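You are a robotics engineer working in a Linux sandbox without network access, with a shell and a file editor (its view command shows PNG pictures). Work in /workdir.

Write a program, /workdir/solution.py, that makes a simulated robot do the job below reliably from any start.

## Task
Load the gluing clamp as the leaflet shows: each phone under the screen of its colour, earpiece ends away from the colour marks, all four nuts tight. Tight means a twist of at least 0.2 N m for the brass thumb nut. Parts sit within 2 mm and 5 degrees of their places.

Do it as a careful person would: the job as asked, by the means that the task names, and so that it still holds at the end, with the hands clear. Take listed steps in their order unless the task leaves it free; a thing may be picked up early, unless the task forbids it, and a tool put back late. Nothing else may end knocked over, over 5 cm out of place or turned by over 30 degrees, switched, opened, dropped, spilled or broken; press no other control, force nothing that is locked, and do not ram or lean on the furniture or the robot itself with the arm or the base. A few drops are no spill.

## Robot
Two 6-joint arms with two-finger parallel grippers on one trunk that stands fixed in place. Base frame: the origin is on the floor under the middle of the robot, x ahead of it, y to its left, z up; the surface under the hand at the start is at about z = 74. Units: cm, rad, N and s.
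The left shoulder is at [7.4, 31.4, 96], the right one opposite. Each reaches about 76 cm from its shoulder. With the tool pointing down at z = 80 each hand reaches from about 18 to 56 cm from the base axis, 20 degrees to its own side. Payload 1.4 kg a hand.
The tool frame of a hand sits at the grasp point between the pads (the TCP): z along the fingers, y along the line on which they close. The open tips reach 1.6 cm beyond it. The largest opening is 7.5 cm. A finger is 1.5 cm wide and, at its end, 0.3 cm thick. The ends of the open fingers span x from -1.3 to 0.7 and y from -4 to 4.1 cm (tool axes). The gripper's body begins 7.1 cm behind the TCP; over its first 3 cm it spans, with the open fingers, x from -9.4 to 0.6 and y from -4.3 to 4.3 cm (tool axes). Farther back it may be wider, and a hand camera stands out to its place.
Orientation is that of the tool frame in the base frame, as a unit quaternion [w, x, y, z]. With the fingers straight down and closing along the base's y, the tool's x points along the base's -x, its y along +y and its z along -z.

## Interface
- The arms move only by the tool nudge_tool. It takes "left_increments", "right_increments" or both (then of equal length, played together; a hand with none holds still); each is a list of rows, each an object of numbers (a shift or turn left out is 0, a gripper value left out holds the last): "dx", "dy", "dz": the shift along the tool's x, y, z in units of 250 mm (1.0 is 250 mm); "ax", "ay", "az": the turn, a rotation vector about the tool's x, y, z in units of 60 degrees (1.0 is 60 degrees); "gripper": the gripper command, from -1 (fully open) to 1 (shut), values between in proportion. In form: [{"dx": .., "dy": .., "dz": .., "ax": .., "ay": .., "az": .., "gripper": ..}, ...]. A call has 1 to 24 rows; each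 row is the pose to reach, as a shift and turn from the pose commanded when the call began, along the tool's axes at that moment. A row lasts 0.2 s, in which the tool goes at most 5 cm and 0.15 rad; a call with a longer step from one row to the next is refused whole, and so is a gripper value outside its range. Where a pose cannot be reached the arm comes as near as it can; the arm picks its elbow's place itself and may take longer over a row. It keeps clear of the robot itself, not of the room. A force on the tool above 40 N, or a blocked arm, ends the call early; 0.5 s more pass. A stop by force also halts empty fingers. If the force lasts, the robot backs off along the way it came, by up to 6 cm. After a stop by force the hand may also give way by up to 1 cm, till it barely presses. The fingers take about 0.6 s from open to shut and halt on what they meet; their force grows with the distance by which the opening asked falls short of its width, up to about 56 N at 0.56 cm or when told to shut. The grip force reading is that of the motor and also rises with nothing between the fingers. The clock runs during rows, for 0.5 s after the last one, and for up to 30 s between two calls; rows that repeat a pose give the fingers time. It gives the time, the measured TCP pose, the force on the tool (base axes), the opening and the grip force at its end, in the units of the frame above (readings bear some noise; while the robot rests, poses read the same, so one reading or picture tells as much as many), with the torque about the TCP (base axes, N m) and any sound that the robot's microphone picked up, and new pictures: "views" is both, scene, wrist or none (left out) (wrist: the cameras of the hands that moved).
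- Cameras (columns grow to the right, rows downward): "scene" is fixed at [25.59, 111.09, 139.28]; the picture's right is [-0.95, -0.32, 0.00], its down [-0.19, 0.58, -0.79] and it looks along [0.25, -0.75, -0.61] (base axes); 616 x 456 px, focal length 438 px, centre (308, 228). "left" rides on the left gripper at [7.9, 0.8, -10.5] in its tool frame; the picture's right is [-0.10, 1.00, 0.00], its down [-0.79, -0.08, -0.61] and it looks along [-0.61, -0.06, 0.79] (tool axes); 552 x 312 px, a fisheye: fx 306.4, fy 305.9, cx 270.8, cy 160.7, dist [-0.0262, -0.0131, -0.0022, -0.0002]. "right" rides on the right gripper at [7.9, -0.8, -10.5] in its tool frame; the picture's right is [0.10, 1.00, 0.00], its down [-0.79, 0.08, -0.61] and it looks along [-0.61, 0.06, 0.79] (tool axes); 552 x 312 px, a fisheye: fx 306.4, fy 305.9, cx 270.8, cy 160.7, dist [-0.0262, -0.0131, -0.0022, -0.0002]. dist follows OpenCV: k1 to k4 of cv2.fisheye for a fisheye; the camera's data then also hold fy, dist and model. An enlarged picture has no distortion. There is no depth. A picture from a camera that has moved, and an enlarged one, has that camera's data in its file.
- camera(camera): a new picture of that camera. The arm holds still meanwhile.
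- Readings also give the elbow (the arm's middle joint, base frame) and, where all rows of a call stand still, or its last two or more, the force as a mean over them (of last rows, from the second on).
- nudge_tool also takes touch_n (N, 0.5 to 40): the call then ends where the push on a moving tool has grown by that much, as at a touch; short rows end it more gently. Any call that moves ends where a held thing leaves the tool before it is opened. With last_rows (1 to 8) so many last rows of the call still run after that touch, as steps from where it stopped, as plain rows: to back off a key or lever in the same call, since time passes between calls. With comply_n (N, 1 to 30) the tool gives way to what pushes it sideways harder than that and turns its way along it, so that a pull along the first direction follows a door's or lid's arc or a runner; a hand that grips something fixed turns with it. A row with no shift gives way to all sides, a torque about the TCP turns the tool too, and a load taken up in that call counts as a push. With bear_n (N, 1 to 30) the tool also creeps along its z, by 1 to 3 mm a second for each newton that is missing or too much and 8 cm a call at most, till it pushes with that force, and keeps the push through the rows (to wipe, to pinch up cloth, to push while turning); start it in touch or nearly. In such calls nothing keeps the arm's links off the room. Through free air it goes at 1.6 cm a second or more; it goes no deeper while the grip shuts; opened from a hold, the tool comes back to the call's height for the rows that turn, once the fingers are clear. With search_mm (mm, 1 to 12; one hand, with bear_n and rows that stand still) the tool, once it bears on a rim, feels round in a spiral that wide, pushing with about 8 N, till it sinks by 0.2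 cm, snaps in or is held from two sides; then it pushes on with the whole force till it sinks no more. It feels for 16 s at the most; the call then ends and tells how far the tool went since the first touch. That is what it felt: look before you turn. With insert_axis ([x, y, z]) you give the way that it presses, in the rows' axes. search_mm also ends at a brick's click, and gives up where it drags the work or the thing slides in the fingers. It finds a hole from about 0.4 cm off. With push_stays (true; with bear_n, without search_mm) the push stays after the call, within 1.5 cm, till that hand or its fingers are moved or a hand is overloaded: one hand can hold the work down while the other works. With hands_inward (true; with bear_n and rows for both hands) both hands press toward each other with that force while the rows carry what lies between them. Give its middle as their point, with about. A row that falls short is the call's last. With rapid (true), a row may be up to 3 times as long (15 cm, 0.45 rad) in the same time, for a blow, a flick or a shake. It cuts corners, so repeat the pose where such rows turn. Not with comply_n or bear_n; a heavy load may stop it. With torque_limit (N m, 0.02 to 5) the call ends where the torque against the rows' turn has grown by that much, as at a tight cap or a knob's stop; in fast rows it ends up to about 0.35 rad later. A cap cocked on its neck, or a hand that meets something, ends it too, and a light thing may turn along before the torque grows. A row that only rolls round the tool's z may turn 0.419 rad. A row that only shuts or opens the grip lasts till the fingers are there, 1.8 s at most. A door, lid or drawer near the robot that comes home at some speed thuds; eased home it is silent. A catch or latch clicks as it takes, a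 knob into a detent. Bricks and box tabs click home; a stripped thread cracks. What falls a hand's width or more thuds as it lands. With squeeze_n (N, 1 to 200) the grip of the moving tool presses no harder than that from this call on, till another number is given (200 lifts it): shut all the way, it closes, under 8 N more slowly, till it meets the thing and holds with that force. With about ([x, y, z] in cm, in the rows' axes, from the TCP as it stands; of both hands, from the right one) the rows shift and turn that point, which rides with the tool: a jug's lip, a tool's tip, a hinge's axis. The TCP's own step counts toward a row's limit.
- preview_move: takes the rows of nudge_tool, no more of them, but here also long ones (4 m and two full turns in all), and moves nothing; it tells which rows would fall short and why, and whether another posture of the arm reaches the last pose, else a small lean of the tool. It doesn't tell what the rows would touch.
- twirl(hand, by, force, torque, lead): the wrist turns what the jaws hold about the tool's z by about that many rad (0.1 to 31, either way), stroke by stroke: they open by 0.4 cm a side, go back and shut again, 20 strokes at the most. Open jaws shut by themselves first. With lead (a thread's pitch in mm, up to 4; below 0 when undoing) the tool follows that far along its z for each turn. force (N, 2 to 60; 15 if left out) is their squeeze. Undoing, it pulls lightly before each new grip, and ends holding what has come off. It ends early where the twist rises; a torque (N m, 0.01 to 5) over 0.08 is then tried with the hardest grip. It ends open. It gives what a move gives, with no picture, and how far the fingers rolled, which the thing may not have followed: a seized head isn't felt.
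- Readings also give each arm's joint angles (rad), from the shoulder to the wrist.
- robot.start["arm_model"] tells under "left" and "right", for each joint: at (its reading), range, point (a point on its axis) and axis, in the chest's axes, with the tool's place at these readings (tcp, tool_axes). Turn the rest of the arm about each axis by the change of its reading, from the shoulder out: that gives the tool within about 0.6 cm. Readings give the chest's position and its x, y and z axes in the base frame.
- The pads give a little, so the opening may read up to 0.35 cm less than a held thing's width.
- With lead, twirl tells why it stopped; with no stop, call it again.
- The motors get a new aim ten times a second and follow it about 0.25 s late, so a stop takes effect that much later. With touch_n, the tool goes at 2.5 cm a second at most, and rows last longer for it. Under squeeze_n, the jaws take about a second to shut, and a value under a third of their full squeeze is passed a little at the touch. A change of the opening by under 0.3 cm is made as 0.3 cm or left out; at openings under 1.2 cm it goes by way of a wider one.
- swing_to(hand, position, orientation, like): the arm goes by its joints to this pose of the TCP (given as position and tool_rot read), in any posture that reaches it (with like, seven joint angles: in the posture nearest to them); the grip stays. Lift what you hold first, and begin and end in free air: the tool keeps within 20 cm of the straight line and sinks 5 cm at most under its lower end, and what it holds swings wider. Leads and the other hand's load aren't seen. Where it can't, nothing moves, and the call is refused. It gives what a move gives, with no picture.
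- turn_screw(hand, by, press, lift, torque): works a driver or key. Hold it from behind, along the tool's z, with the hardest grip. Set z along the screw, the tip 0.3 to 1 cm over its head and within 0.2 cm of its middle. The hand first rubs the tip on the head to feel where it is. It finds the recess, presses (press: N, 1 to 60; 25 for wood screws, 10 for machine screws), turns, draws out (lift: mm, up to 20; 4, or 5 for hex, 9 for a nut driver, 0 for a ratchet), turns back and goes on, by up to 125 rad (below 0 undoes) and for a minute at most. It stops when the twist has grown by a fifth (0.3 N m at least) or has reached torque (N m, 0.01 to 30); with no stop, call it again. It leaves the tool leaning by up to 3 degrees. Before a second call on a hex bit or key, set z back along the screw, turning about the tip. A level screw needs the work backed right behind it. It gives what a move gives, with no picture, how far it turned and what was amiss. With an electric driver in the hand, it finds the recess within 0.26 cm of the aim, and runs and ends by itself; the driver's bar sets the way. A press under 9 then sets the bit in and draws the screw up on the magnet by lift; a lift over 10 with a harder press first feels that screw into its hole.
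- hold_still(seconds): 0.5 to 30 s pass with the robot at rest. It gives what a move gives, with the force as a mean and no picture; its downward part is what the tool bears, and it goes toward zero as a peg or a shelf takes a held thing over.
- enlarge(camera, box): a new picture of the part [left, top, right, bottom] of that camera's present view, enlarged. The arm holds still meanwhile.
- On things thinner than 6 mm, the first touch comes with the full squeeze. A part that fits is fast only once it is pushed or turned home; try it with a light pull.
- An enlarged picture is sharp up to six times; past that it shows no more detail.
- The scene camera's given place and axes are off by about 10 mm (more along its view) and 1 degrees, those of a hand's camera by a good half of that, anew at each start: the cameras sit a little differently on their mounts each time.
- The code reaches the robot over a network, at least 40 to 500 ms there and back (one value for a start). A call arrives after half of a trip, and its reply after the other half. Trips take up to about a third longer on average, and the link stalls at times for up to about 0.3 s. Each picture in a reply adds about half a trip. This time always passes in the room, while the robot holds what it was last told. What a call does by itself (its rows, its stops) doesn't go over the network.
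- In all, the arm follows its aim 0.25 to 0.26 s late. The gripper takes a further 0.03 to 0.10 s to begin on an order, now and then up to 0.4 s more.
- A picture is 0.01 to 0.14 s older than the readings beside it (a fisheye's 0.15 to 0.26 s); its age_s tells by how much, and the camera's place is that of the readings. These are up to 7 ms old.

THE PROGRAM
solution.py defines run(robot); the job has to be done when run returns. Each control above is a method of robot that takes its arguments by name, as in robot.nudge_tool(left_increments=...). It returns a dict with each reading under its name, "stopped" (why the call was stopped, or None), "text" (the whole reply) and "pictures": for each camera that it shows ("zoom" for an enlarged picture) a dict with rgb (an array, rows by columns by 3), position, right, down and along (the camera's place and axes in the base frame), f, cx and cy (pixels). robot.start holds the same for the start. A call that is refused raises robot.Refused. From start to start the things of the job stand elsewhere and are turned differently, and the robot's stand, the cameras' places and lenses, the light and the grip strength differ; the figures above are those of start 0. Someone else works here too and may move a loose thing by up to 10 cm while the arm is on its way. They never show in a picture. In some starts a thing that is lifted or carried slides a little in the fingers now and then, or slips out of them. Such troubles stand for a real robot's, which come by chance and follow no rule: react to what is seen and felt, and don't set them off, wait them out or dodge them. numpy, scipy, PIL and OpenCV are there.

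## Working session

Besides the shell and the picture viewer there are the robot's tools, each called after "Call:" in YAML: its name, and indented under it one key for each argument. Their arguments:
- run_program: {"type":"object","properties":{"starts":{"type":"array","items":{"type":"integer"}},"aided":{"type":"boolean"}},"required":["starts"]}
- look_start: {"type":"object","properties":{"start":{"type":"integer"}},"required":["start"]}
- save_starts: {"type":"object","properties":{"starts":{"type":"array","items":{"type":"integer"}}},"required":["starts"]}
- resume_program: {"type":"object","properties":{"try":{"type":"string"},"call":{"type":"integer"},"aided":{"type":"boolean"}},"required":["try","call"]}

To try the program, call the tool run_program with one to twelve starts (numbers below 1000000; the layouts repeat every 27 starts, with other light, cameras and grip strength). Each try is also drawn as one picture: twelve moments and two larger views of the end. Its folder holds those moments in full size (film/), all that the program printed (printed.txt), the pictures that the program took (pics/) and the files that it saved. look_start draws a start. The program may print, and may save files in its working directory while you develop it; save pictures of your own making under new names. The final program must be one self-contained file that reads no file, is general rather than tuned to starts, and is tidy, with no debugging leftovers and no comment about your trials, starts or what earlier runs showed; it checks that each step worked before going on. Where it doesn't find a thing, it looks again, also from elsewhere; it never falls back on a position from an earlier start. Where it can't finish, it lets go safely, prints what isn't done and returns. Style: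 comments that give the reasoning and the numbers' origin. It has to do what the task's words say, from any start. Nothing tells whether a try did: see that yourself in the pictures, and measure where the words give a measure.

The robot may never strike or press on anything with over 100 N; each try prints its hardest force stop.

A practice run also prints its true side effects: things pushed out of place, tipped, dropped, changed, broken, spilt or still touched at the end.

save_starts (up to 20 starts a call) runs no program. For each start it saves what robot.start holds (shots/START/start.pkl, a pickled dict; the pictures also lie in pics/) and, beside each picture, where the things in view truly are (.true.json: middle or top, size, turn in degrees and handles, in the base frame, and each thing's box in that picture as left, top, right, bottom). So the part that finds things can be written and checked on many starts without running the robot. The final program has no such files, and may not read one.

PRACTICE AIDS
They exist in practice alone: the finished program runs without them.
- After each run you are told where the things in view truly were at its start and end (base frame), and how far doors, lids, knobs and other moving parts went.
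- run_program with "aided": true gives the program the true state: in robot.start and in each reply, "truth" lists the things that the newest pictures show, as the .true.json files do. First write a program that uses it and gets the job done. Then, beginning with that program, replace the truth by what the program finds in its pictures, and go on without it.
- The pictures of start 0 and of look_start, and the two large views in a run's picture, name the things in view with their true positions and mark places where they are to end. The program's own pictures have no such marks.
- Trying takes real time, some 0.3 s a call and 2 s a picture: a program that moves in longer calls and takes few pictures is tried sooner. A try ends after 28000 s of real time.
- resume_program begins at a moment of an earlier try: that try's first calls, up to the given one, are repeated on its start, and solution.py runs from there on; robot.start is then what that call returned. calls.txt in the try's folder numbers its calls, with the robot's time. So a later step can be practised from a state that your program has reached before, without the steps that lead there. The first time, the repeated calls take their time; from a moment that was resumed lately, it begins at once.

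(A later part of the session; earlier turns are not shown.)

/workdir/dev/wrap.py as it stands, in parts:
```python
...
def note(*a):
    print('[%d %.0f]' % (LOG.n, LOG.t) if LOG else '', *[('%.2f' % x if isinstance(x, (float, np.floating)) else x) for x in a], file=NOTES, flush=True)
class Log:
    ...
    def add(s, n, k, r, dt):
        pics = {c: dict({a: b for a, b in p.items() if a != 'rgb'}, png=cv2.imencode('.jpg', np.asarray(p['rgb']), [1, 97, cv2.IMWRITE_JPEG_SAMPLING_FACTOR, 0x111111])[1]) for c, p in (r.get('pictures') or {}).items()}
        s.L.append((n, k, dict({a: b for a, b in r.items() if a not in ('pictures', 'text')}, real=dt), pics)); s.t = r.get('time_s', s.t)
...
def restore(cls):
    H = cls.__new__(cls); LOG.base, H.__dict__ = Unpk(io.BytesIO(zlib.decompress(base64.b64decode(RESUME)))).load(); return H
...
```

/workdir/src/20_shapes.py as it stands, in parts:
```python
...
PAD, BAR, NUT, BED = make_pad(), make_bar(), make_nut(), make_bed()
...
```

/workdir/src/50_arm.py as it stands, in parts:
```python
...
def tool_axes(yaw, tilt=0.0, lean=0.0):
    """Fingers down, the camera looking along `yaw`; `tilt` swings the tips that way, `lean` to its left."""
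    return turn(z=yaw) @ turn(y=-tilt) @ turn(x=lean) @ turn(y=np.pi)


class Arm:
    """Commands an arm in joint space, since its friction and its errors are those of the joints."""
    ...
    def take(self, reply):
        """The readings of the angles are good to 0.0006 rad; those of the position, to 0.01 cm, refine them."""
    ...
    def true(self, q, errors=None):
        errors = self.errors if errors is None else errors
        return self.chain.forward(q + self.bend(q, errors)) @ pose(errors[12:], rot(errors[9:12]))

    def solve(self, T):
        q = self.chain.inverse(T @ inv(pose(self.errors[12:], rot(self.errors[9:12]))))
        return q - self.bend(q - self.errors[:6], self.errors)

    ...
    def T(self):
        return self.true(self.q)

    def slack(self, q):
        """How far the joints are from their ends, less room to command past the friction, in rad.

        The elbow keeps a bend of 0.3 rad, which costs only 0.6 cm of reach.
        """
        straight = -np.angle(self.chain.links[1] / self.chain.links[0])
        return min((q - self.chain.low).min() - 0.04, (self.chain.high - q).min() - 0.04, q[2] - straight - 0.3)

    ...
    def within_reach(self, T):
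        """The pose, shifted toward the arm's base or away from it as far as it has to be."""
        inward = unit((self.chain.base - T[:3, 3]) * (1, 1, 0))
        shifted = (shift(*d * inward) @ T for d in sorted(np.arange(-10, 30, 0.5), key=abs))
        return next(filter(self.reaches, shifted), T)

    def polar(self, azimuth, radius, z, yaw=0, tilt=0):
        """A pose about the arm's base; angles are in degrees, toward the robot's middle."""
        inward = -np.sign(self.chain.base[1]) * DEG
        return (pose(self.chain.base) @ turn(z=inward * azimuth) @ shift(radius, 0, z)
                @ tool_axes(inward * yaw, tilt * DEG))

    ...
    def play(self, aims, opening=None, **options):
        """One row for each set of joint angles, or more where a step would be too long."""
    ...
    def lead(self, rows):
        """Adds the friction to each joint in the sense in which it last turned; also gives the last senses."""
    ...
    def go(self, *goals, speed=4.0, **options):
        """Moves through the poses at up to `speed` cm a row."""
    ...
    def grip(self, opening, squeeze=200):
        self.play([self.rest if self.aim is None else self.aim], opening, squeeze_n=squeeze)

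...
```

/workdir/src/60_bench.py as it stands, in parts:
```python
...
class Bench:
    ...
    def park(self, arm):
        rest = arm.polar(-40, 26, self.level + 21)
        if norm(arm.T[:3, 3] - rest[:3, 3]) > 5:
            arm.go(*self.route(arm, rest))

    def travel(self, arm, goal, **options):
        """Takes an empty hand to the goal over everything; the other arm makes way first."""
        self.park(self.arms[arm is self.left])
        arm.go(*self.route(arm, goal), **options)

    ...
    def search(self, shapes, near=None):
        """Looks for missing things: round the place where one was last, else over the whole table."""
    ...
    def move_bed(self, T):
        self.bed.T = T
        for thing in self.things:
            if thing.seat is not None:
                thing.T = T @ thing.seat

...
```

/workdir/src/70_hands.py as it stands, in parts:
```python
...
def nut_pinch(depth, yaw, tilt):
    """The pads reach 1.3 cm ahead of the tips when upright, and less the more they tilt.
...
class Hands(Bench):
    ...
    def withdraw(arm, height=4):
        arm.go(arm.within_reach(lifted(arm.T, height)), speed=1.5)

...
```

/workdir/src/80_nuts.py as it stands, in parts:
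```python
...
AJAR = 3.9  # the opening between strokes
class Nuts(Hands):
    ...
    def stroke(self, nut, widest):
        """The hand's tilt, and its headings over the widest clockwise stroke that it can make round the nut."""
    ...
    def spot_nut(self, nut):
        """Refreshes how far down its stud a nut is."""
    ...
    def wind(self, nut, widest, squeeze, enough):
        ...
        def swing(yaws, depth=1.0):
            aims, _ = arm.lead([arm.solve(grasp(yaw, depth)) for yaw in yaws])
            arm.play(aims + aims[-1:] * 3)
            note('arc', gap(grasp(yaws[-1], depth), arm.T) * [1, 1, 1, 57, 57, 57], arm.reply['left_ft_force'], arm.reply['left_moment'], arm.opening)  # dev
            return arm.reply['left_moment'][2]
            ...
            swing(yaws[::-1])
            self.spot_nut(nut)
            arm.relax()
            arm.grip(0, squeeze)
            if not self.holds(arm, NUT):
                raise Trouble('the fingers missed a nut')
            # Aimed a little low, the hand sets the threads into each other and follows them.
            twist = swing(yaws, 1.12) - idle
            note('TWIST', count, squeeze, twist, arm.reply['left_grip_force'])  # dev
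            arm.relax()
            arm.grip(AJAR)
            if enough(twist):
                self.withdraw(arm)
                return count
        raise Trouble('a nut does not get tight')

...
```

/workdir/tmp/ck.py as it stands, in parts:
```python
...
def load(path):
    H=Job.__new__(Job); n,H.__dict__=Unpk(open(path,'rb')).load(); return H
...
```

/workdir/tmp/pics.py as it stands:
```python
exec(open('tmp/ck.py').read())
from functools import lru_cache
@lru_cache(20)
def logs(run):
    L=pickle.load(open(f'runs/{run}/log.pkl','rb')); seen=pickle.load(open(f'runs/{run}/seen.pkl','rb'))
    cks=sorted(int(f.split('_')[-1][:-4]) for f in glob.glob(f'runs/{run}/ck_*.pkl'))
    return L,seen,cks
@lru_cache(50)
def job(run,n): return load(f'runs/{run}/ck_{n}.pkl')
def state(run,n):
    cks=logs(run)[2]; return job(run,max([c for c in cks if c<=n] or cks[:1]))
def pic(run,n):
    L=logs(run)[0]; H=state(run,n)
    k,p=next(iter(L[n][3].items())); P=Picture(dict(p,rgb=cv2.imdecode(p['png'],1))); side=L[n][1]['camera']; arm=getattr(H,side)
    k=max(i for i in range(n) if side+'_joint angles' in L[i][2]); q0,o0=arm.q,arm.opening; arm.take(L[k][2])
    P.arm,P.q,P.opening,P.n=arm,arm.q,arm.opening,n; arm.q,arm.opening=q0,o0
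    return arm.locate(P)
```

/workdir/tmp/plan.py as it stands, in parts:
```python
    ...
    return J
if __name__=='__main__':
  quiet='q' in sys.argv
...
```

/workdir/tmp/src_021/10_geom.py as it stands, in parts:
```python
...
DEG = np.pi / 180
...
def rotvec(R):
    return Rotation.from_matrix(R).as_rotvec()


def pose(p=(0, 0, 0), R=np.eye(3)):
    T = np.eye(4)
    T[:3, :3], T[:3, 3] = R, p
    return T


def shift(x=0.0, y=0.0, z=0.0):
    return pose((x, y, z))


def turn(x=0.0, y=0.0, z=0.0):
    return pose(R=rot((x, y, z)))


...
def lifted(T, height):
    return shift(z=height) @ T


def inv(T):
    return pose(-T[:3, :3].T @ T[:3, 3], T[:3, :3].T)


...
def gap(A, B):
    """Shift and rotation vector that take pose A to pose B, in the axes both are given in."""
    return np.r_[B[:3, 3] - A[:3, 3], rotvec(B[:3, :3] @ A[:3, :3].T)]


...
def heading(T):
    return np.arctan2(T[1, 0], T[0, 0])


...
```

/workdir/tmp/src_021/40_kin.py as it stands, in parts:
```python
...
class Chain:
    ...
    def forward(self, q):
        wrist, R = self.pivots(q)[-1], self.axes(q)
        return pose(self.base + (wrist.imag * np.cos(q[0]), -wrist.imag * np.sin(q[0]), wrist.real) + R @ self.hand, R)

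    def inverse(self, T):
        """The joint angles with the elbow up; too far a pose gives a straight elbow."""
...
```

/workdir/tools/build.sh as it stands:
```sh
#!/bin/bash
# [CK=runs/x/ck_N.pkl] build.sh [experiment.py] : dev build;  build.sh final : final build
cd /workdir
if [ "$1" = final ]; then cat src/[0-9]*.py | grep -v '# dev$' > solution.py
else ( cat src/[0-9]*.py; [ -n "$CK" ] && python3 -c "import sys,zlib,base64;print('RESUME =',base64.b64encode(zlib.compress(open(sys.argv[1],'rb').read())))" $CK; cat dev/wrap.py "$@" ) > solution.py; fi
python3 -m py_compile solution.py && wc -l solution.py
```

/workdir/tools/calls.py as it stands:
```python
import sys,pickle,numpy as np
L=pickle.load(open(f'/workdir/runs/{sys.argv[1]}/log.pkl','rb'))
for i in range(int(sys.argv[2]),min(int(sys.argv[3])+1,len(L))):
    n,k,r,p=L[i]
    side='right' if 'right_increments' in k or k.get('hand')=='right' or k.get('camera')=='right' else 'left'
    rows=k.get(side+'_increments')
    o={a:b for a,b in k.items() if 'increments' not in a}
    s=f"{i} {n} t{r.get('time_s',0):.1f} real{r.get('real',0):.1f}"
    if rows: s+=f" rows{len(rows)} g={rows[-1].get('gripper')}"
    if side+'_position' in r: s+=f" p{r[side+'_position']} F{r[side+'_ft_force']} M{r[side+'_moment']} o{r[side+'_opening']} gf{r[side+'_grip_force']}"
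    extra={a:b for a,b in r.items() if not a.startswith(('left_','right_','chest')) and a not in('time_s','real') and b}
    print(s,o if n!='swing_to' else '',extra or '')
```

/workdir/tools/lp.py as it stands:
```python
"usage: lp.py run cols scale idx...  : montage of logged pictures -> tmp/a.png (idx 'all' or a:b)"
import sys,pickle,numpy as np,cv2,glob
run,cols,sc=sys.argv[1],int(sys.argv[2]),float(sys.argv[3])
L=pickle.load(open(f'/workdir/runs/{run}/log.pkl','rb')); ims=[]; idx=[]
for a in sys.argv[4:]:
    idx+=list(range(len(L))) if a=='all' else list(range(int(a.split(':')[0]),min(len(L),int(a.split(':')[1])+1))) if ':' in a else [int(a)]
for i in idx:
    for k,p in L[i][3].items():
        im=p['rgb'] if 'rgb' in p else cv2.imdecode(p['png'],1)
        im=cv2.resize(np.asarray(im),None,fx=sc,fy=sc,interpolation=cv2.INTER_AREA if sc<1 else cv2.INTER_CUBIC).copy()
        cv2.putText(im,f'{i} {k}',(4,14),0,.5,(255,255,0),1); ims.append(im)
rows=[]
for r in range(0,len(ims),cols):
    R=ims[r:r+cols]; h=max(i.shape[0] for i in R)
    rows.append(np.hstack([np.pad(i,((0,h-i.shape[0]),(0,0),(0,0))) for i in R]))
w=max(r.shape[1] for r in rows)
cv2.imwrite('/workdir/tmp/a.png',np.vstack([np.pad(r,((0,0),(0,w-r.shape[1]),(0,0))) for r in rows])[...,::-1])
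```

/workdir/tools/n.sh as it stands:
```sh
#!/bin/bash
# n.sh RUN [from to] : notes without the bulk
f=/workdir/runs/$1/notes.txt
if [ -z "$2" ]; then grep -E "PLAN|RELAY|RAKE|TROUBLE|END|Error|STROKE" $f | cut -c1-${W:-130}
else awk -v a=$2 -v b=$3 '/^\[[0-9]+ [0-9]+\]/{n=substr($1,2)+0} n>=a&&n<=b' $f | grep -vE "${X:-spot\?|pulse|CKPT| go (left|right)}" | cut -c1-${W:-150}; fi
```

```bash
cd /workdir && python3 tools/calls.py 022_start0 893 907 | cut -c1-260; python3 tools/calls.py 022_start7 1387 1391 | cut -c1-330; python3 tools/lp.py 022_start0 2 1 894 903
```

```text
893 nudge_tool t1520.2 real1.2 rows5 g=None p[55.73, 44.13, 83.06] F[7.2, 1.5, 0.2] M[0.0, 0.0, -0.04] o3.86 gf0.0 {} {"left joints allow a turn about the tool's z of": [0.349, -0.349]}
894 enlarge t0.0 real0.8 {'camera': 'left', 'box': [115, 0, 427, 312]} 
895 nudge_tool t1522.2 real1.1 rows1 g=None p[55.71, 43.99, 82.93] F[-1.6, -1.6, -0.2] M[-0.01, 0.01, 0.01] o3.86 gf0.0 {} {"left joints allow a turn about the tool's z of": [0.349, -0.349]}
896 nudge_tool t1524.4 real2.7 rows1 g=1.0 p[55.74, 44.03, 82.95] F[-3.0, -1.1, 0.6] M[0.01, -0.02, 0.0] o2.46 gf11.1 {'squeeze_n': 10} {"left joints allow a turn about the tool's z of": [0.349, -0.349]}
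897 nudge_tool t1529.9 real12.3 rows24 g=None p[54.97, 43.98, 82.83] F[6.3, 2.5, -0.7] M[0.04, 0.07, 0.04] o2.46 gf10.3 {} {"left joints allow a turn about the tool's z of": [0.873, -0.873]}
898 nudge_tool t1531.8 real3.9 rows6 g=None p[54.99, 44.2, 82.83] F[6.7, 2.6, 0.2] M[0.03, 0.05, 0.08] o2.46 gf10.4 {} {"left joints allow a turn about the tool's z of": [0.524, -0.524]}
899 nudge_tool t1532.6 real1.9 rows1 g=None p[54.93, 44.22, 82.71] F[-4.2, -1.9, -0.4] M[0.03, 0.0, -0.01] o2.46 gf10.4 {} {"left joints allow a turn about the tool's z of": [0.524, -0.524]}
900 nudge_tool t1533.7 real1.4 rows1 g=-0.040000000000000036 p[54.99, 44.28, 82.77] F[-1.9, 0.1, -0.5] M[0.0, 0.01, 0.0] o3.94 gf0.0 {'squeeze_n': 200} {"left joints allow a turn about the tool's z of": [0.524, -0.524]}
901 nudge_tool t1539.2 real3.5 rows24 g=None p[55.72, 44.1, 83.04] F[6.5, 2.1, -0.7] M[0.0, -0.04, -0.03] o3.94 gf0.1 {} {"left joints allow a turn about the tool's z of": [0.524, -0.698]}
902 nudge_tool t1540.8 real1.0 rows5 g=None p[55.75, 44.18, 83.04] F[4.5, 1.7, 0.4] M[-0.01, -0.02, -0.07] o3.94 gf0.0 {} {"left joints allow a turn about the tool's z of": [0.349, -0.349]}
903 enlarge t0.0 real0.8 {'camera': 'left', 'box': [115, 0, 427, 312]} 
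904 nudge_tool t1542.7 real1.1 rows1 g=None p[55.97, 44.16, 83.36] F[-3.4, -0.9, -1.0] M[0.0, 0.02, -0.02] o3.94 gf0.0 {} {"left joints allow a turn about the tool's z of": [0.349, -0.349]}
905 nudge_tool t1545.8 real4.1 rows1 g=1.0 p[55.81, 44.09, 83.44] F[-0.7, -0.1, -0.4] M[0.03, 0.03, 0.0] o0.0 gf0.1 {'squeeze_n': 10} {"left joints allow a turn about the tool's z of": [0.349, -0.349]}
1387 enlarge t0.0 real0.8 {'camera': 'left', 'box': [115, 0, 427, 312]} 
1388 nudge_tool t2725.6 real1.0 rows1 g=None p[48.11, 6.88, 81.85] F[3.7, -2.8, -0.2] M[0.01, -0.04, 0.03] o3.86 gf0.0 {} {"left joints allow a turn about the tool's z of": [1.396, -0.524]}
1389 nudge_tool t2727.4 real2.9 rows1 g=1.0 p[48.4, 6.7, 81.86] F[5.0, -2.7, 2.2] M[-0.03, 0.01, 0.01] o2.54 gf10.0 {'squeeze_n': 10} {"left joints allow a turn about the tool's z of": [1.396, -0.524]}
1390 nudge_tool t2733.1 real13.0 rows24 g=None p[48.46, 5.42, 82.31] F[0.9, -0.6, -0.3] M[-0.02, 0.05, -0.04] o0.0 gf0.1 {} {'stopped': 'stopped in row 22 (left hand): the held thing left the tool; the commanded pose is now the measured one', "left joints allow a turn about the tool's z of": [1.047, -2.967], 'stopped in row 22 (
```

View /workdir/tmp/a.png

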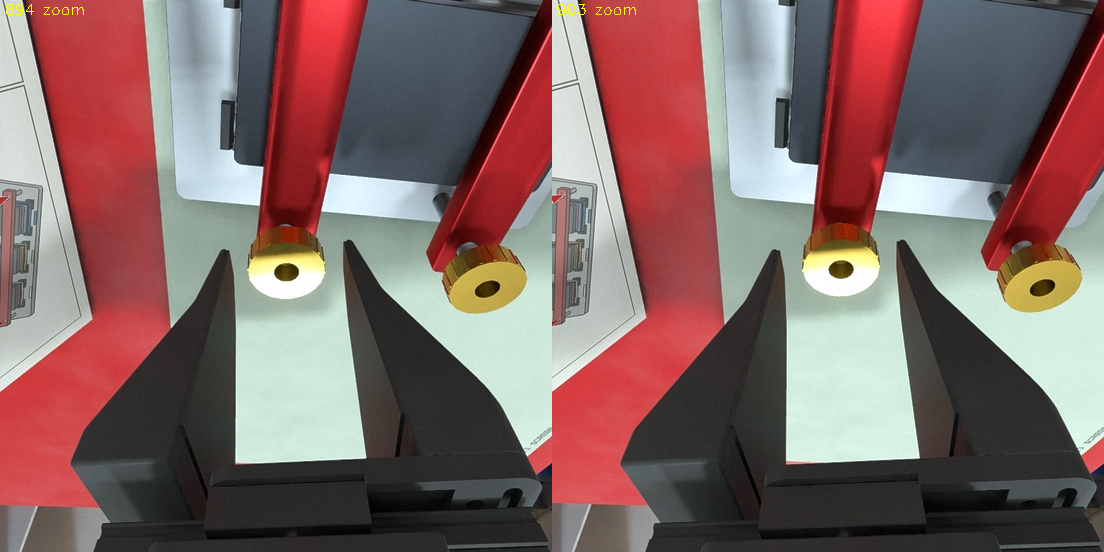

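```bash
cd /workdir && cat > dev/x7.py <<'EOF'
def extra(r): return {k: v for k, v in r.items() if not k.startswith(('left', 'right', 'chest')) and k not in ('pictures', 'text', 'time_s', 'truth') and v}
def experiment(robot):
    J = restore(Job); arm = J.left
    arm.take(robot.start); arm.aim = None
    nuts = sorted((t for t in J.things if t.shape is NUT), key=lambda t: (-round(t.seat[0, 3]), -t.seat[1, 3]))
    nuts[3].seat[2, 3] = 5.33; J.move_bed(J.bed.T)
    for n in nuts: note('nut', n.seat[:3, 3])
    def grasp(nut, yaw, tilt, depth=1.2): return shift(*nut.T[:3, 3]) @ nut_pinch(depth, yaw, tilt)
    def swing(nut, yaws, tilt, hold=2, **o):
        aims, _ = arm.lead([arm.solve(grasp(nut, y, tilt)) for y in yaws]); T0 = arm.T
        try: arm.play(aims + aims[-1:] * hold, **o); why = ''
        except Trouble as t: why = str(t)
        turned = gap(T0, arm.T)[5]
        note('swing', o, 'turned %.1f of %.1f' % (turned / DEG, (yaws[-1] - heading(T0 @ turn(y=np.pi))) / DEG), 'off', gap(grasp(nut, heading(arm.T @ turn(y=np.pi)), tilt), arm.T) * [1, 1, 1, 57, 57, 57], arm.reply['left_ft_force'], arm.reply['left_moment'], arm.opening, arm.reply['left_grip_force'], why, extra(arm.reply) if not why else '')
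        if why: note('   text', arm.reply['text'][-600:].replace('\n', ' | '))
        return turned, why
    def now(): return heading(arm.T @ turn(y=np.pi))
    def to(nut, widest):
        tilt, yaws = J.stroke(nut, widest)
        J.travel(arm, arm.within_reach(lifted(grasp(nut, yaws[0], tilt), 3)), opening=AJAR)
        J.spot_nut(nut); arm.go(grasp(nut, yaws[0], tilt), speed=1.0); J.spot_nut(nut)
        return tilt, yaws
    def one(nut, tilt, yaws, limit, step=0.06):
        arm.grip(0, 200)
        note('grip', arm.opening, arm.reply['left_grip_force'], gap(grasp(nut, yaws[0], tilt), arm.T))
        r = swing(nut, np.arange(yaws[0] - step, yaws[-1] - 0.01, -step)[:22], tilt, torque_limit=limit)
        arm.grip(AJAR)
        swing(nut, np.linspace(now(), yaws[0], int(abs(now() - yaws[0]) / 0.12) + 3), tilt)
        J.spot_nut(nut)
        return r
    def steps(nut, tilt, yaws, sense, n=12):
        arm.grip(0, 200); y0 = now()
        for i in range(1, n + 1):
            swing(nut, [y0 - sense * i * 2 * DEG], tilt, hold=0)
        arm.grip(AJAR)
    J.withdraw(arm)
    note('=== A levered nut')
    tilt, yaws = to(nuts[3], 1.3)
    for limit in (0.05, 0.1, 0.2, 0.3, 0.3, 0.3): one(nuts[3], tilt, yaws, limit)
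    J.withdraw(arm)
    note('=== B far bar')
    for rnd in range(6):
        res = []
        for nut in nuts[:2]:
            tilt, yaws = to(nut, 1.3)
            res.append(one(nut, tilt, yaws, 0.3))
            if not res[-1][1]: res[-1] = one(nut, tilt, yaws, 0.3)
            J.withdraw(arm)
        if all(why and abs(t) < 25 * DEG for t, why in res): break
    note('=== C steps')
    for nut in nuts[:2]:
        tilt, yaws = to(nut, 1.3)
        steps(nut, tilt, yaws, 1)
        note('undo'); steps(nut, tilt, yaws, -1, 10)
        J.withdraw(arm)
    J.park(arm)
EOF
CK=runs/022_start7/ck_1278.pkl tools/build.sh dev/x7.py
```

```text
2145 solution.py
```

```bash
cd /workdir && cat tmp/body2.py; cat dev/x1.py; timeout 100 python3 tmp/body2.py 2>&1 | tail -40 | cut -c1-220
```

```text
exec(open('tmp/pics.py').read())
np.set_printoptions(precision=1)
for run in sorted(glob.glob('runs/022_*')):
    run=run[5:]; L=logs(run)[0]
    for i,(n,k,r,p) in enumerate(L):
        t=[v for a,v in r.items() if 'out of reach' in a]
        if not t: continue
        side='left' if 'left_increments' in k else 'right'
        arm=getattr(state(run,i),side); arm.take(r); T=arm.chain.forward(arm.q)
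        print(run,i,side,'tcp',T[:3,3],'cam',apply(T,arm.given_mount[:3,3]),'wrist',apply(T,-arm.chain.hand),'true-read',(arm.T-T)[:3,3],'head %.1f %.1f'%(arm.headroom(arm.T),arm.headroom(T)),'yaw %.0f'%((heading(T)+np.pi)/DEG),str(t)[-95:])
def experiment(robot):
    L, R = Arm(robot, 'left'), Arm(robot, 'right')
    def polar(A, az, r, z, yaw=0, tilt=0):
        return pose(A.chain.base + (r * np.cos(az * DEG), r * np.sin(az * DEG), z)) @ tool_axes((az + yaw) * DEG, tilt * DEG)
    R.go(polar(R, -20, 26, 95)); L.go(polar(L, 0, 28, 92))
    def ok(A, T):
        step = inv(A.chain.forward(A.aim)) @ T
        v = np.r_[step[:3, 3] / 25, rotvec(step[:3, :3]) / (60 * DEG)].tolist()
        r = robot.preview_move(**{A.side + '_increments': [dict(zip(('dx', 'dy', 'dz', 'ax', 'ay', 'az'), v))]})
        return r['text']
    for az in (-55, -30, 0, 45):
        for z, yaw, tilt in ((76, 0, 0), (76, 0, 15), (76, 0, 30), (76, 0, 40), (82, 0, 30), (82, 0, 0), (94, 0, -8), (88, 0, -15), (76, 60, 0), (76, -60, 0), (76, 100, 0), (76, -100, 0), (76, 45, 30), (76, -45, 30)):
            L.go(polar(L, az, 40, 88)) if (z, yaw, tilt) == (76, 0, 0) else None
            lo, hi, last = 10, 45, ''
            for i in range(5):
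                r = (lo + hi) / 2; T = polar(L, az, r, z, yaw, tilt); t = ok(L, T)
                if 'every row' in t: hi = r
                else: lo = r; last = t
            print(az, z, yaw, tilt, 'min r', hi, L.solve(polar(L, az, hi, z, yaw, tilt)), last[:130].replace('\n', ' '))
    L.go(polar(L, 10, 40, 84, 0, 0)); robot.camera(camera='scene'); robot.enlarge(camera='scene', box=[180, 60, 440, 320])
    L.go(polar(L, 10, 40, 84, 90, 0)); robot.enlarge(camera='scene', box=[180, 60, 440, 320])
022_start0 804 left tcp [26.2  8.7 81.5] cam [33.2 13.3 91.8] wrist [22.5  7.3 98.3] true-read [-0.1  1.1  0.1] head 13.4 13.2 yaw 214 ["row 9 (row 9: the arm would meet the robot's body; short by 0.9 cm and 0.0 rad)"]
022_start0 806 left tcp [26.3  8.6 81.5] cam [33.3 13.2 91.8] wrist [22.5  7.2 98.3] true-read [-0.1  1.1  0.1] head 13.5 13.3 yaw 214 ["row 1 (row 1: the arm would meet the robot's body; short by 0.4 cm and 0.0 rad)"]
022_start1 636 left tcp [22.3 23.6 83.3] cam [28.1 31.1 92.3] wrist [ 22.8  21.2 100.3] true-read [ 1.7 -1.6  0.2] head 10.9 9.6 yaw 244 ["row 24 (row 24: the arm would meet the robot's body; short by 1.6 cm and 0.0 rad)
022_start1 638 left tcp [22.4 23.6 81.1] cam [28.2 31.1 90.2] wrist [22.9 21.1 98.1] true-read [ 1.7 -1.6  0.2] head 9.6 8.2 yaw 244 ["row 3 (row 3: the arm would meet the robot's body; short by 0.5 cm and 0.0 rad)"]
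022_start1 772 left tcp [22.6 29.9 83.8] cam [23.0 36.3 95.2] wrist [18.5 23.9 99.4] true-read [ 1.8 -1.5  0.7] head 8.0 7.2 yaw 259 ["row 17 (row 17: the arm would meet the robot's body; short by 0.4 cm and 0.0 rad)"]
022_start1 774 left tcp [22.8 29.8 83.8] cam [23.2 36.2 95.2] wrist [18.6 23.9 99.4] true-read [ 1.8 -1.5  0.7] head 8.1 7.3 yaw 258 ["row 1 (row 1: the arm would meet the robot's body; short by 1.1 cm and 0.0 rad)"]
022_start1 780 left tcp [23.3 29.5 84.9] cam [23.4 36.0 96.3] wrist [ 18.9  23.7 100.5] true-read [ 1.7 -1.5  0.7] head 8.3 7.4 yaw 259 ["row 19 (row 19: the arm would meet the robot's body; short by 1.6 cm and 0.0 rad)"
022_start1 782 left tcp [23.1 29.5 83.6] cam [23.3 36.1 95.0] wrist [18.9 23.7 99.2] true-read [ 1.8 -1.5  0.7] head 8.2 7.3 yaw 259 ["row 2 (row 2: the arm would meet the robot's body; short by 2.7 cm and 0.017 rad)"]
022_start1 788 left tcp [22.7 29.8 83.6] cam [26.9 37.8 93.2] wrist [ 20.2  28.2 100.6] true-read [ 2.2 -0.9  0.6] head 11.3 9.3 yaw 243 ["row 23 (row 23: the arm would meet the robot's body; short by 0.3 cm and 0.0 rad)
022_start1 790 left tcp [22.6 29.8 82.4] cam [26.9 37.8 91.9] wrist [20.3 28.2 99.3] true-read [ 2.2 -0.9  0.6] head 10.4 8.4 yaw 242 ["row 2 (row 2: the arm would meet the robot's body; short by 1.8 cm and 0.017 rad)"]
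022_start1 796 left tcp [22.8 29.8 83.6] cam [26.9 37.8 93.2] wrist [ 20.3  28.2 100.5] true-read [ 2.2 -0.9  0.6] head 11.3 9.4 yaw 243 ["row 23 (row 23: the arm would meet the robot's body; short by 0.3 cm and 0.0 rad)
022_start1 798 left tcp [22.8 29.8 82.6] cam [27.1 37.7 92.1] wrist [20.5 28.1 99.6] true-read [ 2.2 -0.9  0.6] head 10.6 8.7 yaw 242 ["row 2 (row 2: the arm would meet the robot's body; short by 2.0 cm and 0.017 rad)"]
022_start1 804 left tcp [23.3 29.6 84.7] cam [26.5 36.6 95.3] wrist [ 19.5  26.2 101.1] true-read [ 2.0 -1.2  0.8] head 11.7 10.6 yaw 243 ["row 21 (row 21: the arm would meet the robot's body; short by 1.4 cm and 0.0 rad
022_start1 806 left tcp [23.1 29.7 83.0] cam [26.6 36.5 93.6] wrist [19.7 26.1 99.4] true-read [ 2.0 -1.2  0.7] head 11.2 9.5 yaw 243 ["row 2 (row 2: the arm would meet the robot's body; short by 2.1 cm and 0.017 rad)"]
```

View /workdir/start0/pics/000_scene.png

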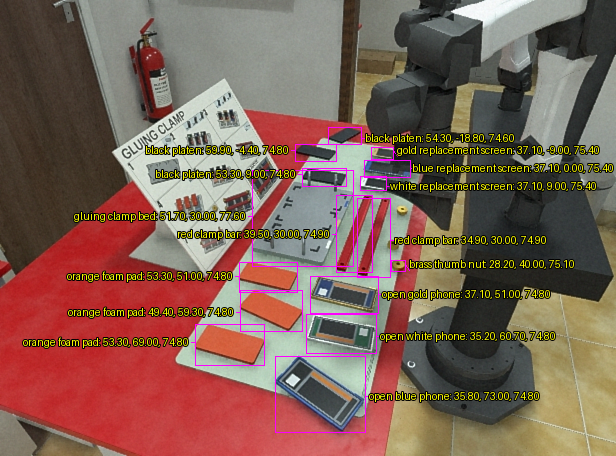

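```bash
cd /workdir && grep -E "^  nut" runs/022_start1/notes.txt | head -8; W=150 tools/n.sh 022_start1 | tail -22; for s in 0 3 6 7 9 12 13; do echo $s; grep -E "^  nut" runs/022_start$s/notes.txt | grep -v ' -' | head -4 | tr '\n' ' '; echo; done; python3 - <<'EOF'
import json
for n in range(14):
    T={}
    for c in ['scene','left','right']:
        for t in json.load(open(f'/workdir/shots/{n}/pics/000_{c}.true.json'))['things']:
            if 'nut' in t['name'] or 'bed' in t['name']: T[t['name']]=t
    print(n,[(t['centre'],t.get('size'),t['yaw']) for t in T.values()])
EOF
```

```text
  nut [25.93 -0.48 75.76] 0 t0 n8 v1.61 
  nut [23.41 21.41 75.57] -0 t1 n2 v0.39 
  nut [24.94 27.71 75.35] 0 t2 n1 v0.23 - 
  nut [24.06 39.29 75.17] -5 t45 n1 v0.23 - 
  nut [25.93 -0.48 75.76] 0 t0 n8 v1.61 
  nut [23.52 21.18 75.47] 0 t0 n3 v0.61 
  nut [25.18 27.91 75.16] -1 t22 n2 v0.53 
  nut [24.06 39.34 75.46] -4 t46 n2 v0.50 
[400 756] PLAN platen [48.70 -7.91 74.85] to [0.00 8.40 2.52] hold [-1.37  0.00  0.92] 23.00 roll 0.31
[435 809] RELAY right platen [ 45.92 -19.67  74.89] to [32.15 -7.26 76.00] -2.81 hold [-1.15  0.00  1.00] 0.00
[455 846] PLAN platen [32.17 -7.35 76.12] to [0.00 0.00 2.52] hold [-1.15  0.00  1.00] 0.00 roll 0.34
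[488 900] RELAY right platen [ 48.55 -32.26  74.81] to [32.15 -7.26 76.00] 177.19 hold [ 1.15 -0.00  1.00] 0.00
[509 939] PLAN platen [32.13 -7.40 76.12] to [ 0.00 -8.40  2.52] hold [ 1.40 -0.00  1.00] 8.00 roll 0.21
[546 999] PLAN bar [35.54 13.73 75.27] to [-3.60  0.00  3.52] hold [-2.65  0.00  0.87] 16.00 roll 0.27
[589 1066] PLAN bar [30.92 13.95 75.30] to [3.60 0.00 3.52] hold [-2.65  0.00  0.87] 16.00 roll 0.36
[635 1140] PLAN nut [23.52 21.18 75.47] to [ 3.60 13.30  5.70] hold [0.28 0.49 0.70] 8.00 roll 0.00
[638 1149] TROUBLE the left arm stopped: ["row 3 (row 3: the arm would meet the robot's body; short by 0.5 cm and 0.0 rad)"]
[643 1159] PLAN nut [25.93 -0.48 75.76] to [ 3.60 13.30  5.70] hold [0.40 0.40 0.70] 8.00 roll 0.00
[737 1314] PLAN nut [23.52 21.18 75.47] to [  3.60 -13.30   5.70] hold [0.00 0.87 0.62] 23.00 roll 0.00
[771 1369] PLAN nut [25.18 27.91 75.16] to [-3.60 13.30  5.70] hold [0.15 0.55 0.70] 8.00 roll 0.00
[774 1375] TROUBLE the left arm stopped: ["row 1 (row 1: the arm would meet the robot's body; short by 1.1 cm and 0.0 rad)"]
[779 1384] PLAN nut [25.18 27.91 75.16] to [-3.60 13.30  5.70] hold [0.15 0.55 0.70] 8.00 roll 0.00
[782 1391] TROUBLE the left arm stopped: ["row 2 (row 2: the arm would meet the robot's body; short by 2.7 cm and 0.017 rad)"]
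[787 1400] PLAN nut [25.18 27.91 75.16] to [-3.60 13.30  5.70] hold [0.44 0.76 0.62] 23.00 roll 0.00
[790 1408] TROUBLE the left arm stopped: ["row 2 (row 2: the arm would meet the robot's body; short by 1.8 cm and 0.017 rad)"]
[795 1418] PLAN nut [25.18 27.91 75.16] to [-3.60 13.30  5.70] hold [0.44 0.76 0.62] 23.00 roll 0.00
[798 1426] TROUBLE the left arm stopped: ["row 2 (row 2: the arm would meet the robot's body; short by 2.0 cm and 0.017 rad)"]
[803 1436] PLAN nut [25.18 27.91 75.16] to [-3.60 13.30  5.70] hold [0.37 0.64 0.67] 16.00 roll 0.00
[806 1444] TROUBLE the left arm stopped: ["row 2 (row 2: the arm would meet the robot's body; short by 2.1 cm and 0.017 rad)"]
[806 1444] END real 1919 cpu 135
0
  nut [28.88 19.97 75.60] 0 t0 n8 v1.51    nut [25.60  9.58 75.35] 0 t1 n5 v1.10    nut [28.88 19.97 75.60] 0 t0 n8 v1.51    nut [25.60  9.58 75.35] 0 t1 n5 v1.10  
3
  nut [31.04  6.09 75.33] 2 t23 n9 v1.91    nut [26.75 39.38 75.13] 0 t4 n3 v0.59    nut [26.67 48.99 75.31] 1 t7 n2 v0.45    nut [31.04  6.09 75.33] 2 t23 n9 v1.91  
6
  nut [34.88  8.25 75.58] 0 t0 n6 v1.15    nut [34.88  8.25 75.58] 0 t0 n6 v1.15    nut [35.24 17.61 75.30] 1 t15 n7 v1.50    nut [34.88  8.25 75.58] 0 t0 n7 v1.42  
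7
  nut [27.66 24.28 75.02] 0 t10 n4 v0.92    nut [30.67 33.14 75.68] 1 t0 n3 v0.79    nut [27.66 24.28 75.02] 0 t10 n4 v0.92    nut [30.67 33.14 75.68] 1 t0 n3 v0.79  
9
  nut [29.37 10.91 75.50] 0 t15 n7 v1.70    nut [32.98 34.50 75.89] 0 t0 n2 v0.60    nut [29.37 10.91 75.50] 0 t15 n7 v1.70    nut [32.98 34.50 75.89] 0 t0 n2 v0.60  
12
  nut [37.49 12.95 75.06] 2 t21 n8 v1.72    nut [38.18  6.76 75.47] 0 t0 n6 v1.22    nut [37.49 12.95 75.06] 2 t21 n8 v1.72    nut [38.18  6.76 75.47] 0 t0 n6 v1.22  
13
  nut [35.39 19.73 75.32] 0 t1 n7 v1.09    nut [35.39 19.73 75.32] 0 t1 n7 v1.09    nut [35.39 19.73 75.32] 0 t1 n7 v1.09  
0 [([51.7, 30.0, 77.6], [29.0, 16.5, 6.4], -90.0), ([28.2, 40.0, 75.1], [2.6, 2.6, 1.4], -109.0)]
1 [([46.7, 15.0, 77.6], [29.0, 16.5, 6.4], -90.0), ([22.2, 21.6, 74.7], [2.6, 2.6, 1.4], -7.0)]
2 [([56.7, 20.0, 77.6], [29.0, 16.5, 6.4], -90.0), ([35.2, 33.0, 75.1], [2.6, 2.6, 1.4], -120.0)]
3 [([51.7, 20.0, 77.6], [29.0, 16.5, 6.4], -90.0), ([27.0, 28.5, 75.0], [2.6, 2.6, 1.4], 84.0)]
4 [([56.7, 20.0, 77.6], [29.0, 16.5, 6.4], -90.0), ([32.0, 31.8, 74.7], [2.6, 2.6, 1.4], 42.0)]
5 [([46.7, 15.0, 77.6], [29.0, 16.5, 6.4], -90.0), ([22.5, 35.0, 75.0], [2.6, 2.6, 1.4], 142.0)]
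6 [([56.7, 15.0, 77.6], [29.0, 16.5, 6.4], -90.0), ([32.1, 38.5, 74.9], [2.6, 2.6, 1.4], 172.0)]
7 [([51.7, 20.0, 77.6], [29.0, 16.5, 6.4], -90.0), ([30.0, 33.6, 75.1], [2.6, 2.6, 1.4], -163.0)]
8 [([56.7, 25.0, 77.6], [29.0, 16.5, 6.4], -90.0), ([34.3, 39.1, 75.1], [2.6, 2.6, 1.4], 167.0)]
9 [([51.7, 30.0, 77.6], [29.0, 16.5, 6.4], -90.0), ([28.1, 12.6, 75.1], [2.6, 2.6, 1.4], 18.0)]
10 [([51.7, 25.0, 77.6], [29.0, 16.5, 6.4], -90.0), ([29.4, 66.0, 75.1], [2.6, 2.6, 1.4], -133.0)]
11 [([51.7, 30.0, 77.6], [29.0, 16.5, 6.4], -90.0), ([27.1, 41.0, 74.7], [2.6, 2.6, 1.4], 155.0)]
12 [([61.7, 15.0, 77.6], [29.0, 16.5, 6.4], -90.0), ([38.2, 28.2, 75.1], [2.6, 2.6, 1.4], -99.0)]
13 [([56.7, 25.0, 77.6], [29.0, 16.5, 6.4], -90.0), ([35.6, 33.7, 75.1], [2.6, 2.6, 1.4], -25.0)]
```

```bash
cd /workdir && python3 tools/calls.py 022_start1 770 812 | grep -E "camera|enlarge" | head; cat tools/lp.py; cat tmp/pics.py; cat tmp/ck.py
```

```text
770 enlarge t0.0 real0.9 {'camera': 'left', 'box': [115, 0, 427, 312]} 
779 camera t0.0 real0.7 {'camera': 'left'} 
787 camera t0.0 real0.8 {'camera': 'left'} 
795 camera t0.0 real0.8 {'camera': 'left'} 
803 camera t0.0 real0.8 {'camera': 'left'} 
"usage: lp.py run cols scale idx...  : montage of logged pictures -> tmp/a.png (idx 'all' or a:b)"
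import sys,pickle,numpy as np,cv2,glob
run,cols,sc=sys.argv[1],int(sys.argv[2]),float(sys.argv[3])
L=pickle.load(open(f'/workdir/runs/{run}/log.pkl','rb')); ims=[]; idx=[]
for a in sys.argv[4:]:
    idx+=list(range(len(L))) if a=='all' else list(range(int(a.split(':')[0]),min(len(L),int(a.split(':')[1])+1))) if ':' in a else [int(a)]
for i in idx:
    for k,p in L[i][3].items():
        im=p['rgb'] if 'rgb' in p else cv2.imdecode(p['png'],1)
        im=cv2.resize(np.asarray(im),None,fx=sc,fy=sc,interpolation=cv2.INTER_AREA if sc<1 else cv2.INTER_CUBIC).copy()
        cv2.putText(im,f'{i} {k}',(4,14),0,.5,(255,255,0),1); ims.append(im)
rows=[]
for r in range(0,len(ims),cols):
    R=ims[r:r+cols]; h=max(i.shape[0] for i in R)
    rows.append(np.hstack([np.pad(i,((0,h-i.shape[0]),(0,0),(0,0))) for i in R]))
w=max(r.shape[1] for r in rows)
cv2.imwrite('/workdir/tmp/a.png',np.vstack([np.pad(r,((0,0),(0,w-r.shape[1]),(0,0))) for r in rows])[...,::-1])
exec(open('tmp/ck.py').read())
from functools import lru_cache
@lru_cache(20)
def logs(run):
    L=pickle.load(open(f'runs/{run}/log.pkl','rb')); seen=pickle.load(open(f'runs/{run}/seen.pkl','rb'))
    cks=sorted(int(f.split('_')[-1][:-4]) for f in glob.glob(f'runs/{run}/ck_*.pkl'))
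    return L,seen,cks
@lru_cache(50)
def job(run,n): return load(f'runs/{run}/ck_{n}.pkl')
def state(run,n):
    cks=logs(run)[2]; return job(run,max([c for c in cks if c<=n] or cks[:1]))
def pic(run,n):
    L=logs(run)[0]; H=state(run,n)
    k,p=next(iter(L[n][3].items())); P=Picture(dict(p,rgb=cv2.imdecode(p['png'],1))); side=L[n][1]['camera']; arm=getattr(H,side)
    k=max(i for i in range(n) if side+'_joint angles' in L[i][2]); q0,o0=arm.q,arm.opening; arm.take(L[k][2])
    P.arm,P.q,P.opening,P.n=arm,arm.q,arm.opening,n; arm.q,arm.opening=q0,o0
    return arm.locate(P)
exec(open('dev/common.py').read())
exec(open('dev/wrap.py').read())
def note(*a): print(*[('%.2f' % x if isinstance(x, (float, np.floating)) else x) for x in a])
def shown(*a): pass
def load(path):
    H=Job.__new__(Job); n,H.__dict__=Unpk(open(path,'rb')).load(); return H
MOST=3
```

```bash
cd /workdir && cat > dev/x8.py <<'EOF'
def experiment(robot):
    L, R = Arm(robot, 'left'), Arm(robot, 'right'); out = []
    R.go(R.polar(-40, 26, 95)); L.go(L.polar(0, 30, 90))
    def row(A, T):
        step = inv(A.chain.forward(A.aim)) @ T
        return dict(zip(('dx', 'dy', 'dz', 'ax', 'ay', 'az'), np.r_[step[:3, 3] / 25, rotvec(step[:3, :3]) / (60 * DEG)].tolist()))
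    t0 = time.time()
    for y in (30, 20, 40, 10, 0, 50, 62):
        for yaw in range(-180, 180, 30):
            for tilt in (-20, -10, 0, 16, 34):
                for z in (76.3, 81):
                    if z == 81 and tilt not in (0, 34): continue
                    Ts = [pose((x, y, z)) @ tool_axes(yaw * DEG, tilt * DEG) for x in np.arange(34, 16, -0.8)]
                    Ts = [T for T in Ts if L.slack(L.chain.inverse(T)) > -0.03]
                    if len(Ts) < 3 or time.time() - t0 > 500: continue
                    mid = L.chain.forward((L.aim + L.chain.inverse(Ts[0])) / 2)
                    try: text = robot.preview_move(left_increments=[row(L, T) for T in [mid] + Ts])['text']
                    except robot.Refused as e: text = 'REFUSED ' + str(e)
                    out.append((y, yaw, tilt, z, Ts, text))
    pickle.dump(out, open('probe.pkl', 'wb'))
    note(len(out))
EOF
tools/build.sh dev/x8.py
```

```text
2109 solution.py
```

Call:
run_program:
  starts: [1]

```text
start 1: the program ran to its end; ended at 113 s after 422 calls; force stops 0; side effects: none; picture: runs/023_start1/film.png
truly, at the start (base frame, cm): gluing clamp bed middle [46.7, 15.0, 77.6], turned -90.0 degrees; open white phone middle [32.1, 45.0, 74.8], turned -90.0 degrees; white replacement screen middle [32.1, -6.0, 75.4], turned -90.0 degrees; orange foam pad middle [48.3, 60.5, 74.8], turned 34.0 degrees; black platen middle [48.3, -6.0, 74.8], turned -90.0 degrees; open gold phone middle [32.1, 36.0, 74.8], turned -90.0 degrees; gold replacement screen middle [32.1, -24.0, 75.4], turned -90.0 degrees; orange foam pad middle [53.1, 49.2, 74.8], turned -81.0 degrees; black platen middle [46.1, -17.8, 74.8], turned 104.0 degrees; open blue phone middle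 [31.4, 57.3, 74.8], turned 46.0 degrees; blue replacement screen middle [32.1, -15.0, 75.4], turned -90.0 degrees; orange foam pad middle [47.9, 39.7, 74.8], turned -67.0 degrees; black platen middle [49.2, -30.6, 74.8], turned -120.0 degrees; red clamp bar middle [34.5, 15.0, 74.9], turned -90.0 degrees; red clamp bar middle [29.9, 15.0, 74.9], turned -90.0 degrees; brass thumb nut middle [22.2, 21.6, 74.7], turned -7.0 degrees
truly, at the end (base frame, cm): gluing clamp bed middle [46.7, 15.0, 77.6], turned -90.0 degrees; open white phone middle [32.1, 45.0, 74.8], turned -90.0 degrees; white replacement screen middle [32.1, -6.0, 75.4], turned -90.0 degrees; orange foam pad middle [48.3, 60.5, 74.8], turned 34.0 degrees; black platen middle [48.3, -6.0, 74.8], turned -90.0 degrees; open gold phone middle [32.1, 36.0, 74.8], turned -90.0 degrees; gold replacement screen middle [32.1, -24.0, 75.4], turned -90.0 degrees; orange foam pad middle [53.1, 49.2, 74.8], turned -81.0 degrees; black platen middle [46.1, -17.8, 74.8], turned 104.0 degrees; open blue phone middle [31.4, 57.3, 74.8], turned 46.0 degrees; blue replacement screen middle [32.1, -15.0, 75.4], turned -90.0 degrees; orange foam pad middle [47.9, 39.7, 74.8], turned -67.0 degrees; black platen middle [49.2, -30.6, 74.8], turned -120.0 degrees; red clamp bar middle [34.5, 15.0, 74.9], turned -90.0 degrees; red clamp bar middle [29.9, 15.0, 74.9], turned -90.0 degrees; brass thumb nut middle [22.2, 21.6, 74.7], turned -7.0 degrees
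```

```bash
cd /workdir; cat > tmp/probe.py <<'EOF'
exec(open('tmp/ck.py').read())
import re, collections
out=pickle.load(open('runs/023_start1/probe.pkl','rb'))
if __name__=='__main__':
    print(len(out))
    seen=set()
    for o in out:
        k=re.sub(r'[-\d.]+','#',o[5])[:200]
        if k not in seen and len(seen)<7: seen.add(k); print(o[:4],len(o[4]),o[5][:500].replace('\n',' | '),'\n')
EOF
python3 tmp/probe.py
```

```text
418
(30, -120, -20, 76.3) 23 left hand would fall short: row 11, 12, 13, 14, 15, 16, 17, 18, 19, 20, 21, 22, 23, 24 (row 11: the arm would meet the robot's body; short by 0.6 cm and 0.0 rad; no clear posture reaches the last pose from here) 

(30, -120, -10, 76.3) 21 left hand would fall short: row 12, 13, 14, 15, 16, 17, 18, 19, 20, 21, 22 (row 12: the arm would meet the robot's body; short by 1.1 cm and 0.0 rad; no clear posture reaches the last pose from here) 

(30, -120, 0, 76.3) 22 left hand would fall short: row 12, 13, 14, 15, 16, 17, 18, 19, 20, 21, 22, 23 (row 12: the arm would meet the robot's body; short by 0.6 cm and 0.0 rad; no clear posture reaches the last pose from here) 

(30, -90, -20, 76.3) 23 left hand would fall short: row 17, 18, 19, 20, 21, 22, 23, 24 (row 17: the arm would meet the robot's body; short by 0.8 cm and 0.0 rad; no clear posture reaches the last pose from here) 

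(30, -90, 34, 76.3) 19 left hand would fall short: row 17, 18, 19, 20 (row 17: the arm would meet the robot's body; short by 0.8 cm and 0.0 rad; no clear posture reaches the last pose from here) 

(30, -60, -20, 76.3) 23 left hand would fall short: row 19, 20, 21, 22, 23, 24 (row 19: the arm would meet the robot's body; short by 0.9 cm and 0.0 rad; no clear posture reaches the last pose from here) 

(30, -60, -10, 76.3) 23 left hand would fall short: row 18, 19, 20, 21, 22, 23, 24 (row 18: the arm would meet the robot's body; short by 0.6 cm and 0.0 rad; no clear posture reaches the last pose from here) 
```

```bash
cd /workdir && cat > tmp/probe2.py <<'EOF'
exec(open('tmp/probe.py').read().split("if __name__")[0])
B=[]
for y,yaw,tilt,z,Ts,text in out:
    m=re.search(r'fall short: row ([\d, ]+) \(row \d+: ([^;]*);',text)
    if not m: B.append((y,yaw,tilt,z,Ts,None,'ok' if 'every row' in text else text[:40])); continue
    rows=[int(a) for a in m[1].split(',')]
    # last run of failing rows
    k=len(Ts)+1
    if rows[-1]!=k: B.append((y,yaw,tilt,z,Ts,None,'mid')); continue
    while k-1 in rows: k-=1
    B.append((y,yaw,tilt,z,Ts,k-2,m[2]))
if __name__=='__main__':
    print(collections.Counter(b[6] for b in B))
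    for y in (0,10,20,30,40,50,62):
        print('y',y)
        for z,tilt in ((76.3,-20),(76.3,-10),(76.3,0),(76.3,16),(76.3,34),(81,0),(81,34)):
            d={b[1]:('%5.1f'%b[4][max(b[5],0)][0,3] if b[5] is not None else '<%4.1f'%b[4][-1][0,3]) for b in B if b[0]==y and b[2]==tilt and b[3]==z}
            if y in(10,30,50): print('  z%4.1f t%3d '%(z,tilt),' '.join(d.get(a,'    .') for a in range(-180,180,30)))
EOF
python3 tmp/probe2.py
```

```text
Counter({"the arm would meet the robot's body": 300, 'ok': 109, 'joint 6 at its end (1 is at the shoulder)': 9})
y 0
y 10
  z76.3 t-20   25.2  28.4  26.8  22.0  20.4  18.0 <16.4  18.0  20.4 <27.6     .     .
  z76.3 t-10   22.8  27.6  26.0  22.0  21.2  18.8 <16.4  18.8  21.2 <31.6     .     .
  z76.3 t  0   20.4  26.8  26.0  22.0  21.2  19.6  16.4  19.6  21.2     .     .     .
  z76.3 t 16      .  25.2  24.4  22.0  22.0  26.8  29.2  28.4  23.6     .     .     .
  z76.3 t 34      .  22.8  23.6  22.0  23.6  29.2  30.8  30.0 <27.6     .     .     .
  z81.0 t  0   20.4  26.0  24.4  22.0  21.2  19.6  16.4  19.6  21.2     .     .     .
  z81.0 t 34      .  20.4  21.2  22.0  23.6  29.2  30.8  30.0 <27.6     .     .     .
y 20
y 30
  z76.3 t-20      .     .  26.8  22.0  20.4  18.0 <16.4  18.0  20.4  22.0  26.0     .
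  z76.3 t-10      .     .  26.0  22.0  21.2  18.8  17.2  18.8  21.2  22.0  26.0     .
  z76.3 t  0      .     .  26.0  22.0  21.2  19.6  19.6  19.6  21.2  22.0  26.0     .
  z76.3 t 16      .     .     .  22.0  22.0  26.8  29.2  27.6  23.6  22.0     .     .
  z76.3 t 34      .     .     .  22.0  23.6  29.2  30.8  30.0  25.2  22.0     .     .
  z81.0 t  0      .     .  24.4  22.0  21.2  19.6  22.0  19.6  21.2  22.0  25.2     .
  z81.0 t 34      .     .     .  22.0  23.6  29.2  30.8  30.0  25.2  22.0     .     .
y 40
y 50
  z76.3 t-20   25.2     .     . <27.6  18.8  16.4 <16.4 <16.4 <16.4 <16.4 <16.4 <16.4
  z76.3 t-10   22.8     .     . <31.6  18.8  16.4 <16.4 <16.4 <16.4 <16.4 <16.4 <16.4
  z76.3 t  0   20.4     .     .     .  18.8  16.4 <16.4 <16.4 <16.4 <16.4 <16.4 <16.4
  z76.3 t 16      .     .     .     . <20.4  16.4 <16.4 <16.4  23.6  18.0 <16.4 <16.4
  z76.3 t 34      .     .     .     . <27.6  16.4 <16.4  29.2  25.2  18.0  18.8  16.4
  z81.0 t  0   20.4     .     .     .  18.0 <16.4 <16.4 <16.4 <16.4 <16.4 <16.4 <16.4
  z81.0 t 34      .     .     .     . <27.6 <16.4 <16.4  29.2  25.2  18.0 <16.4  16.4
y 62
```

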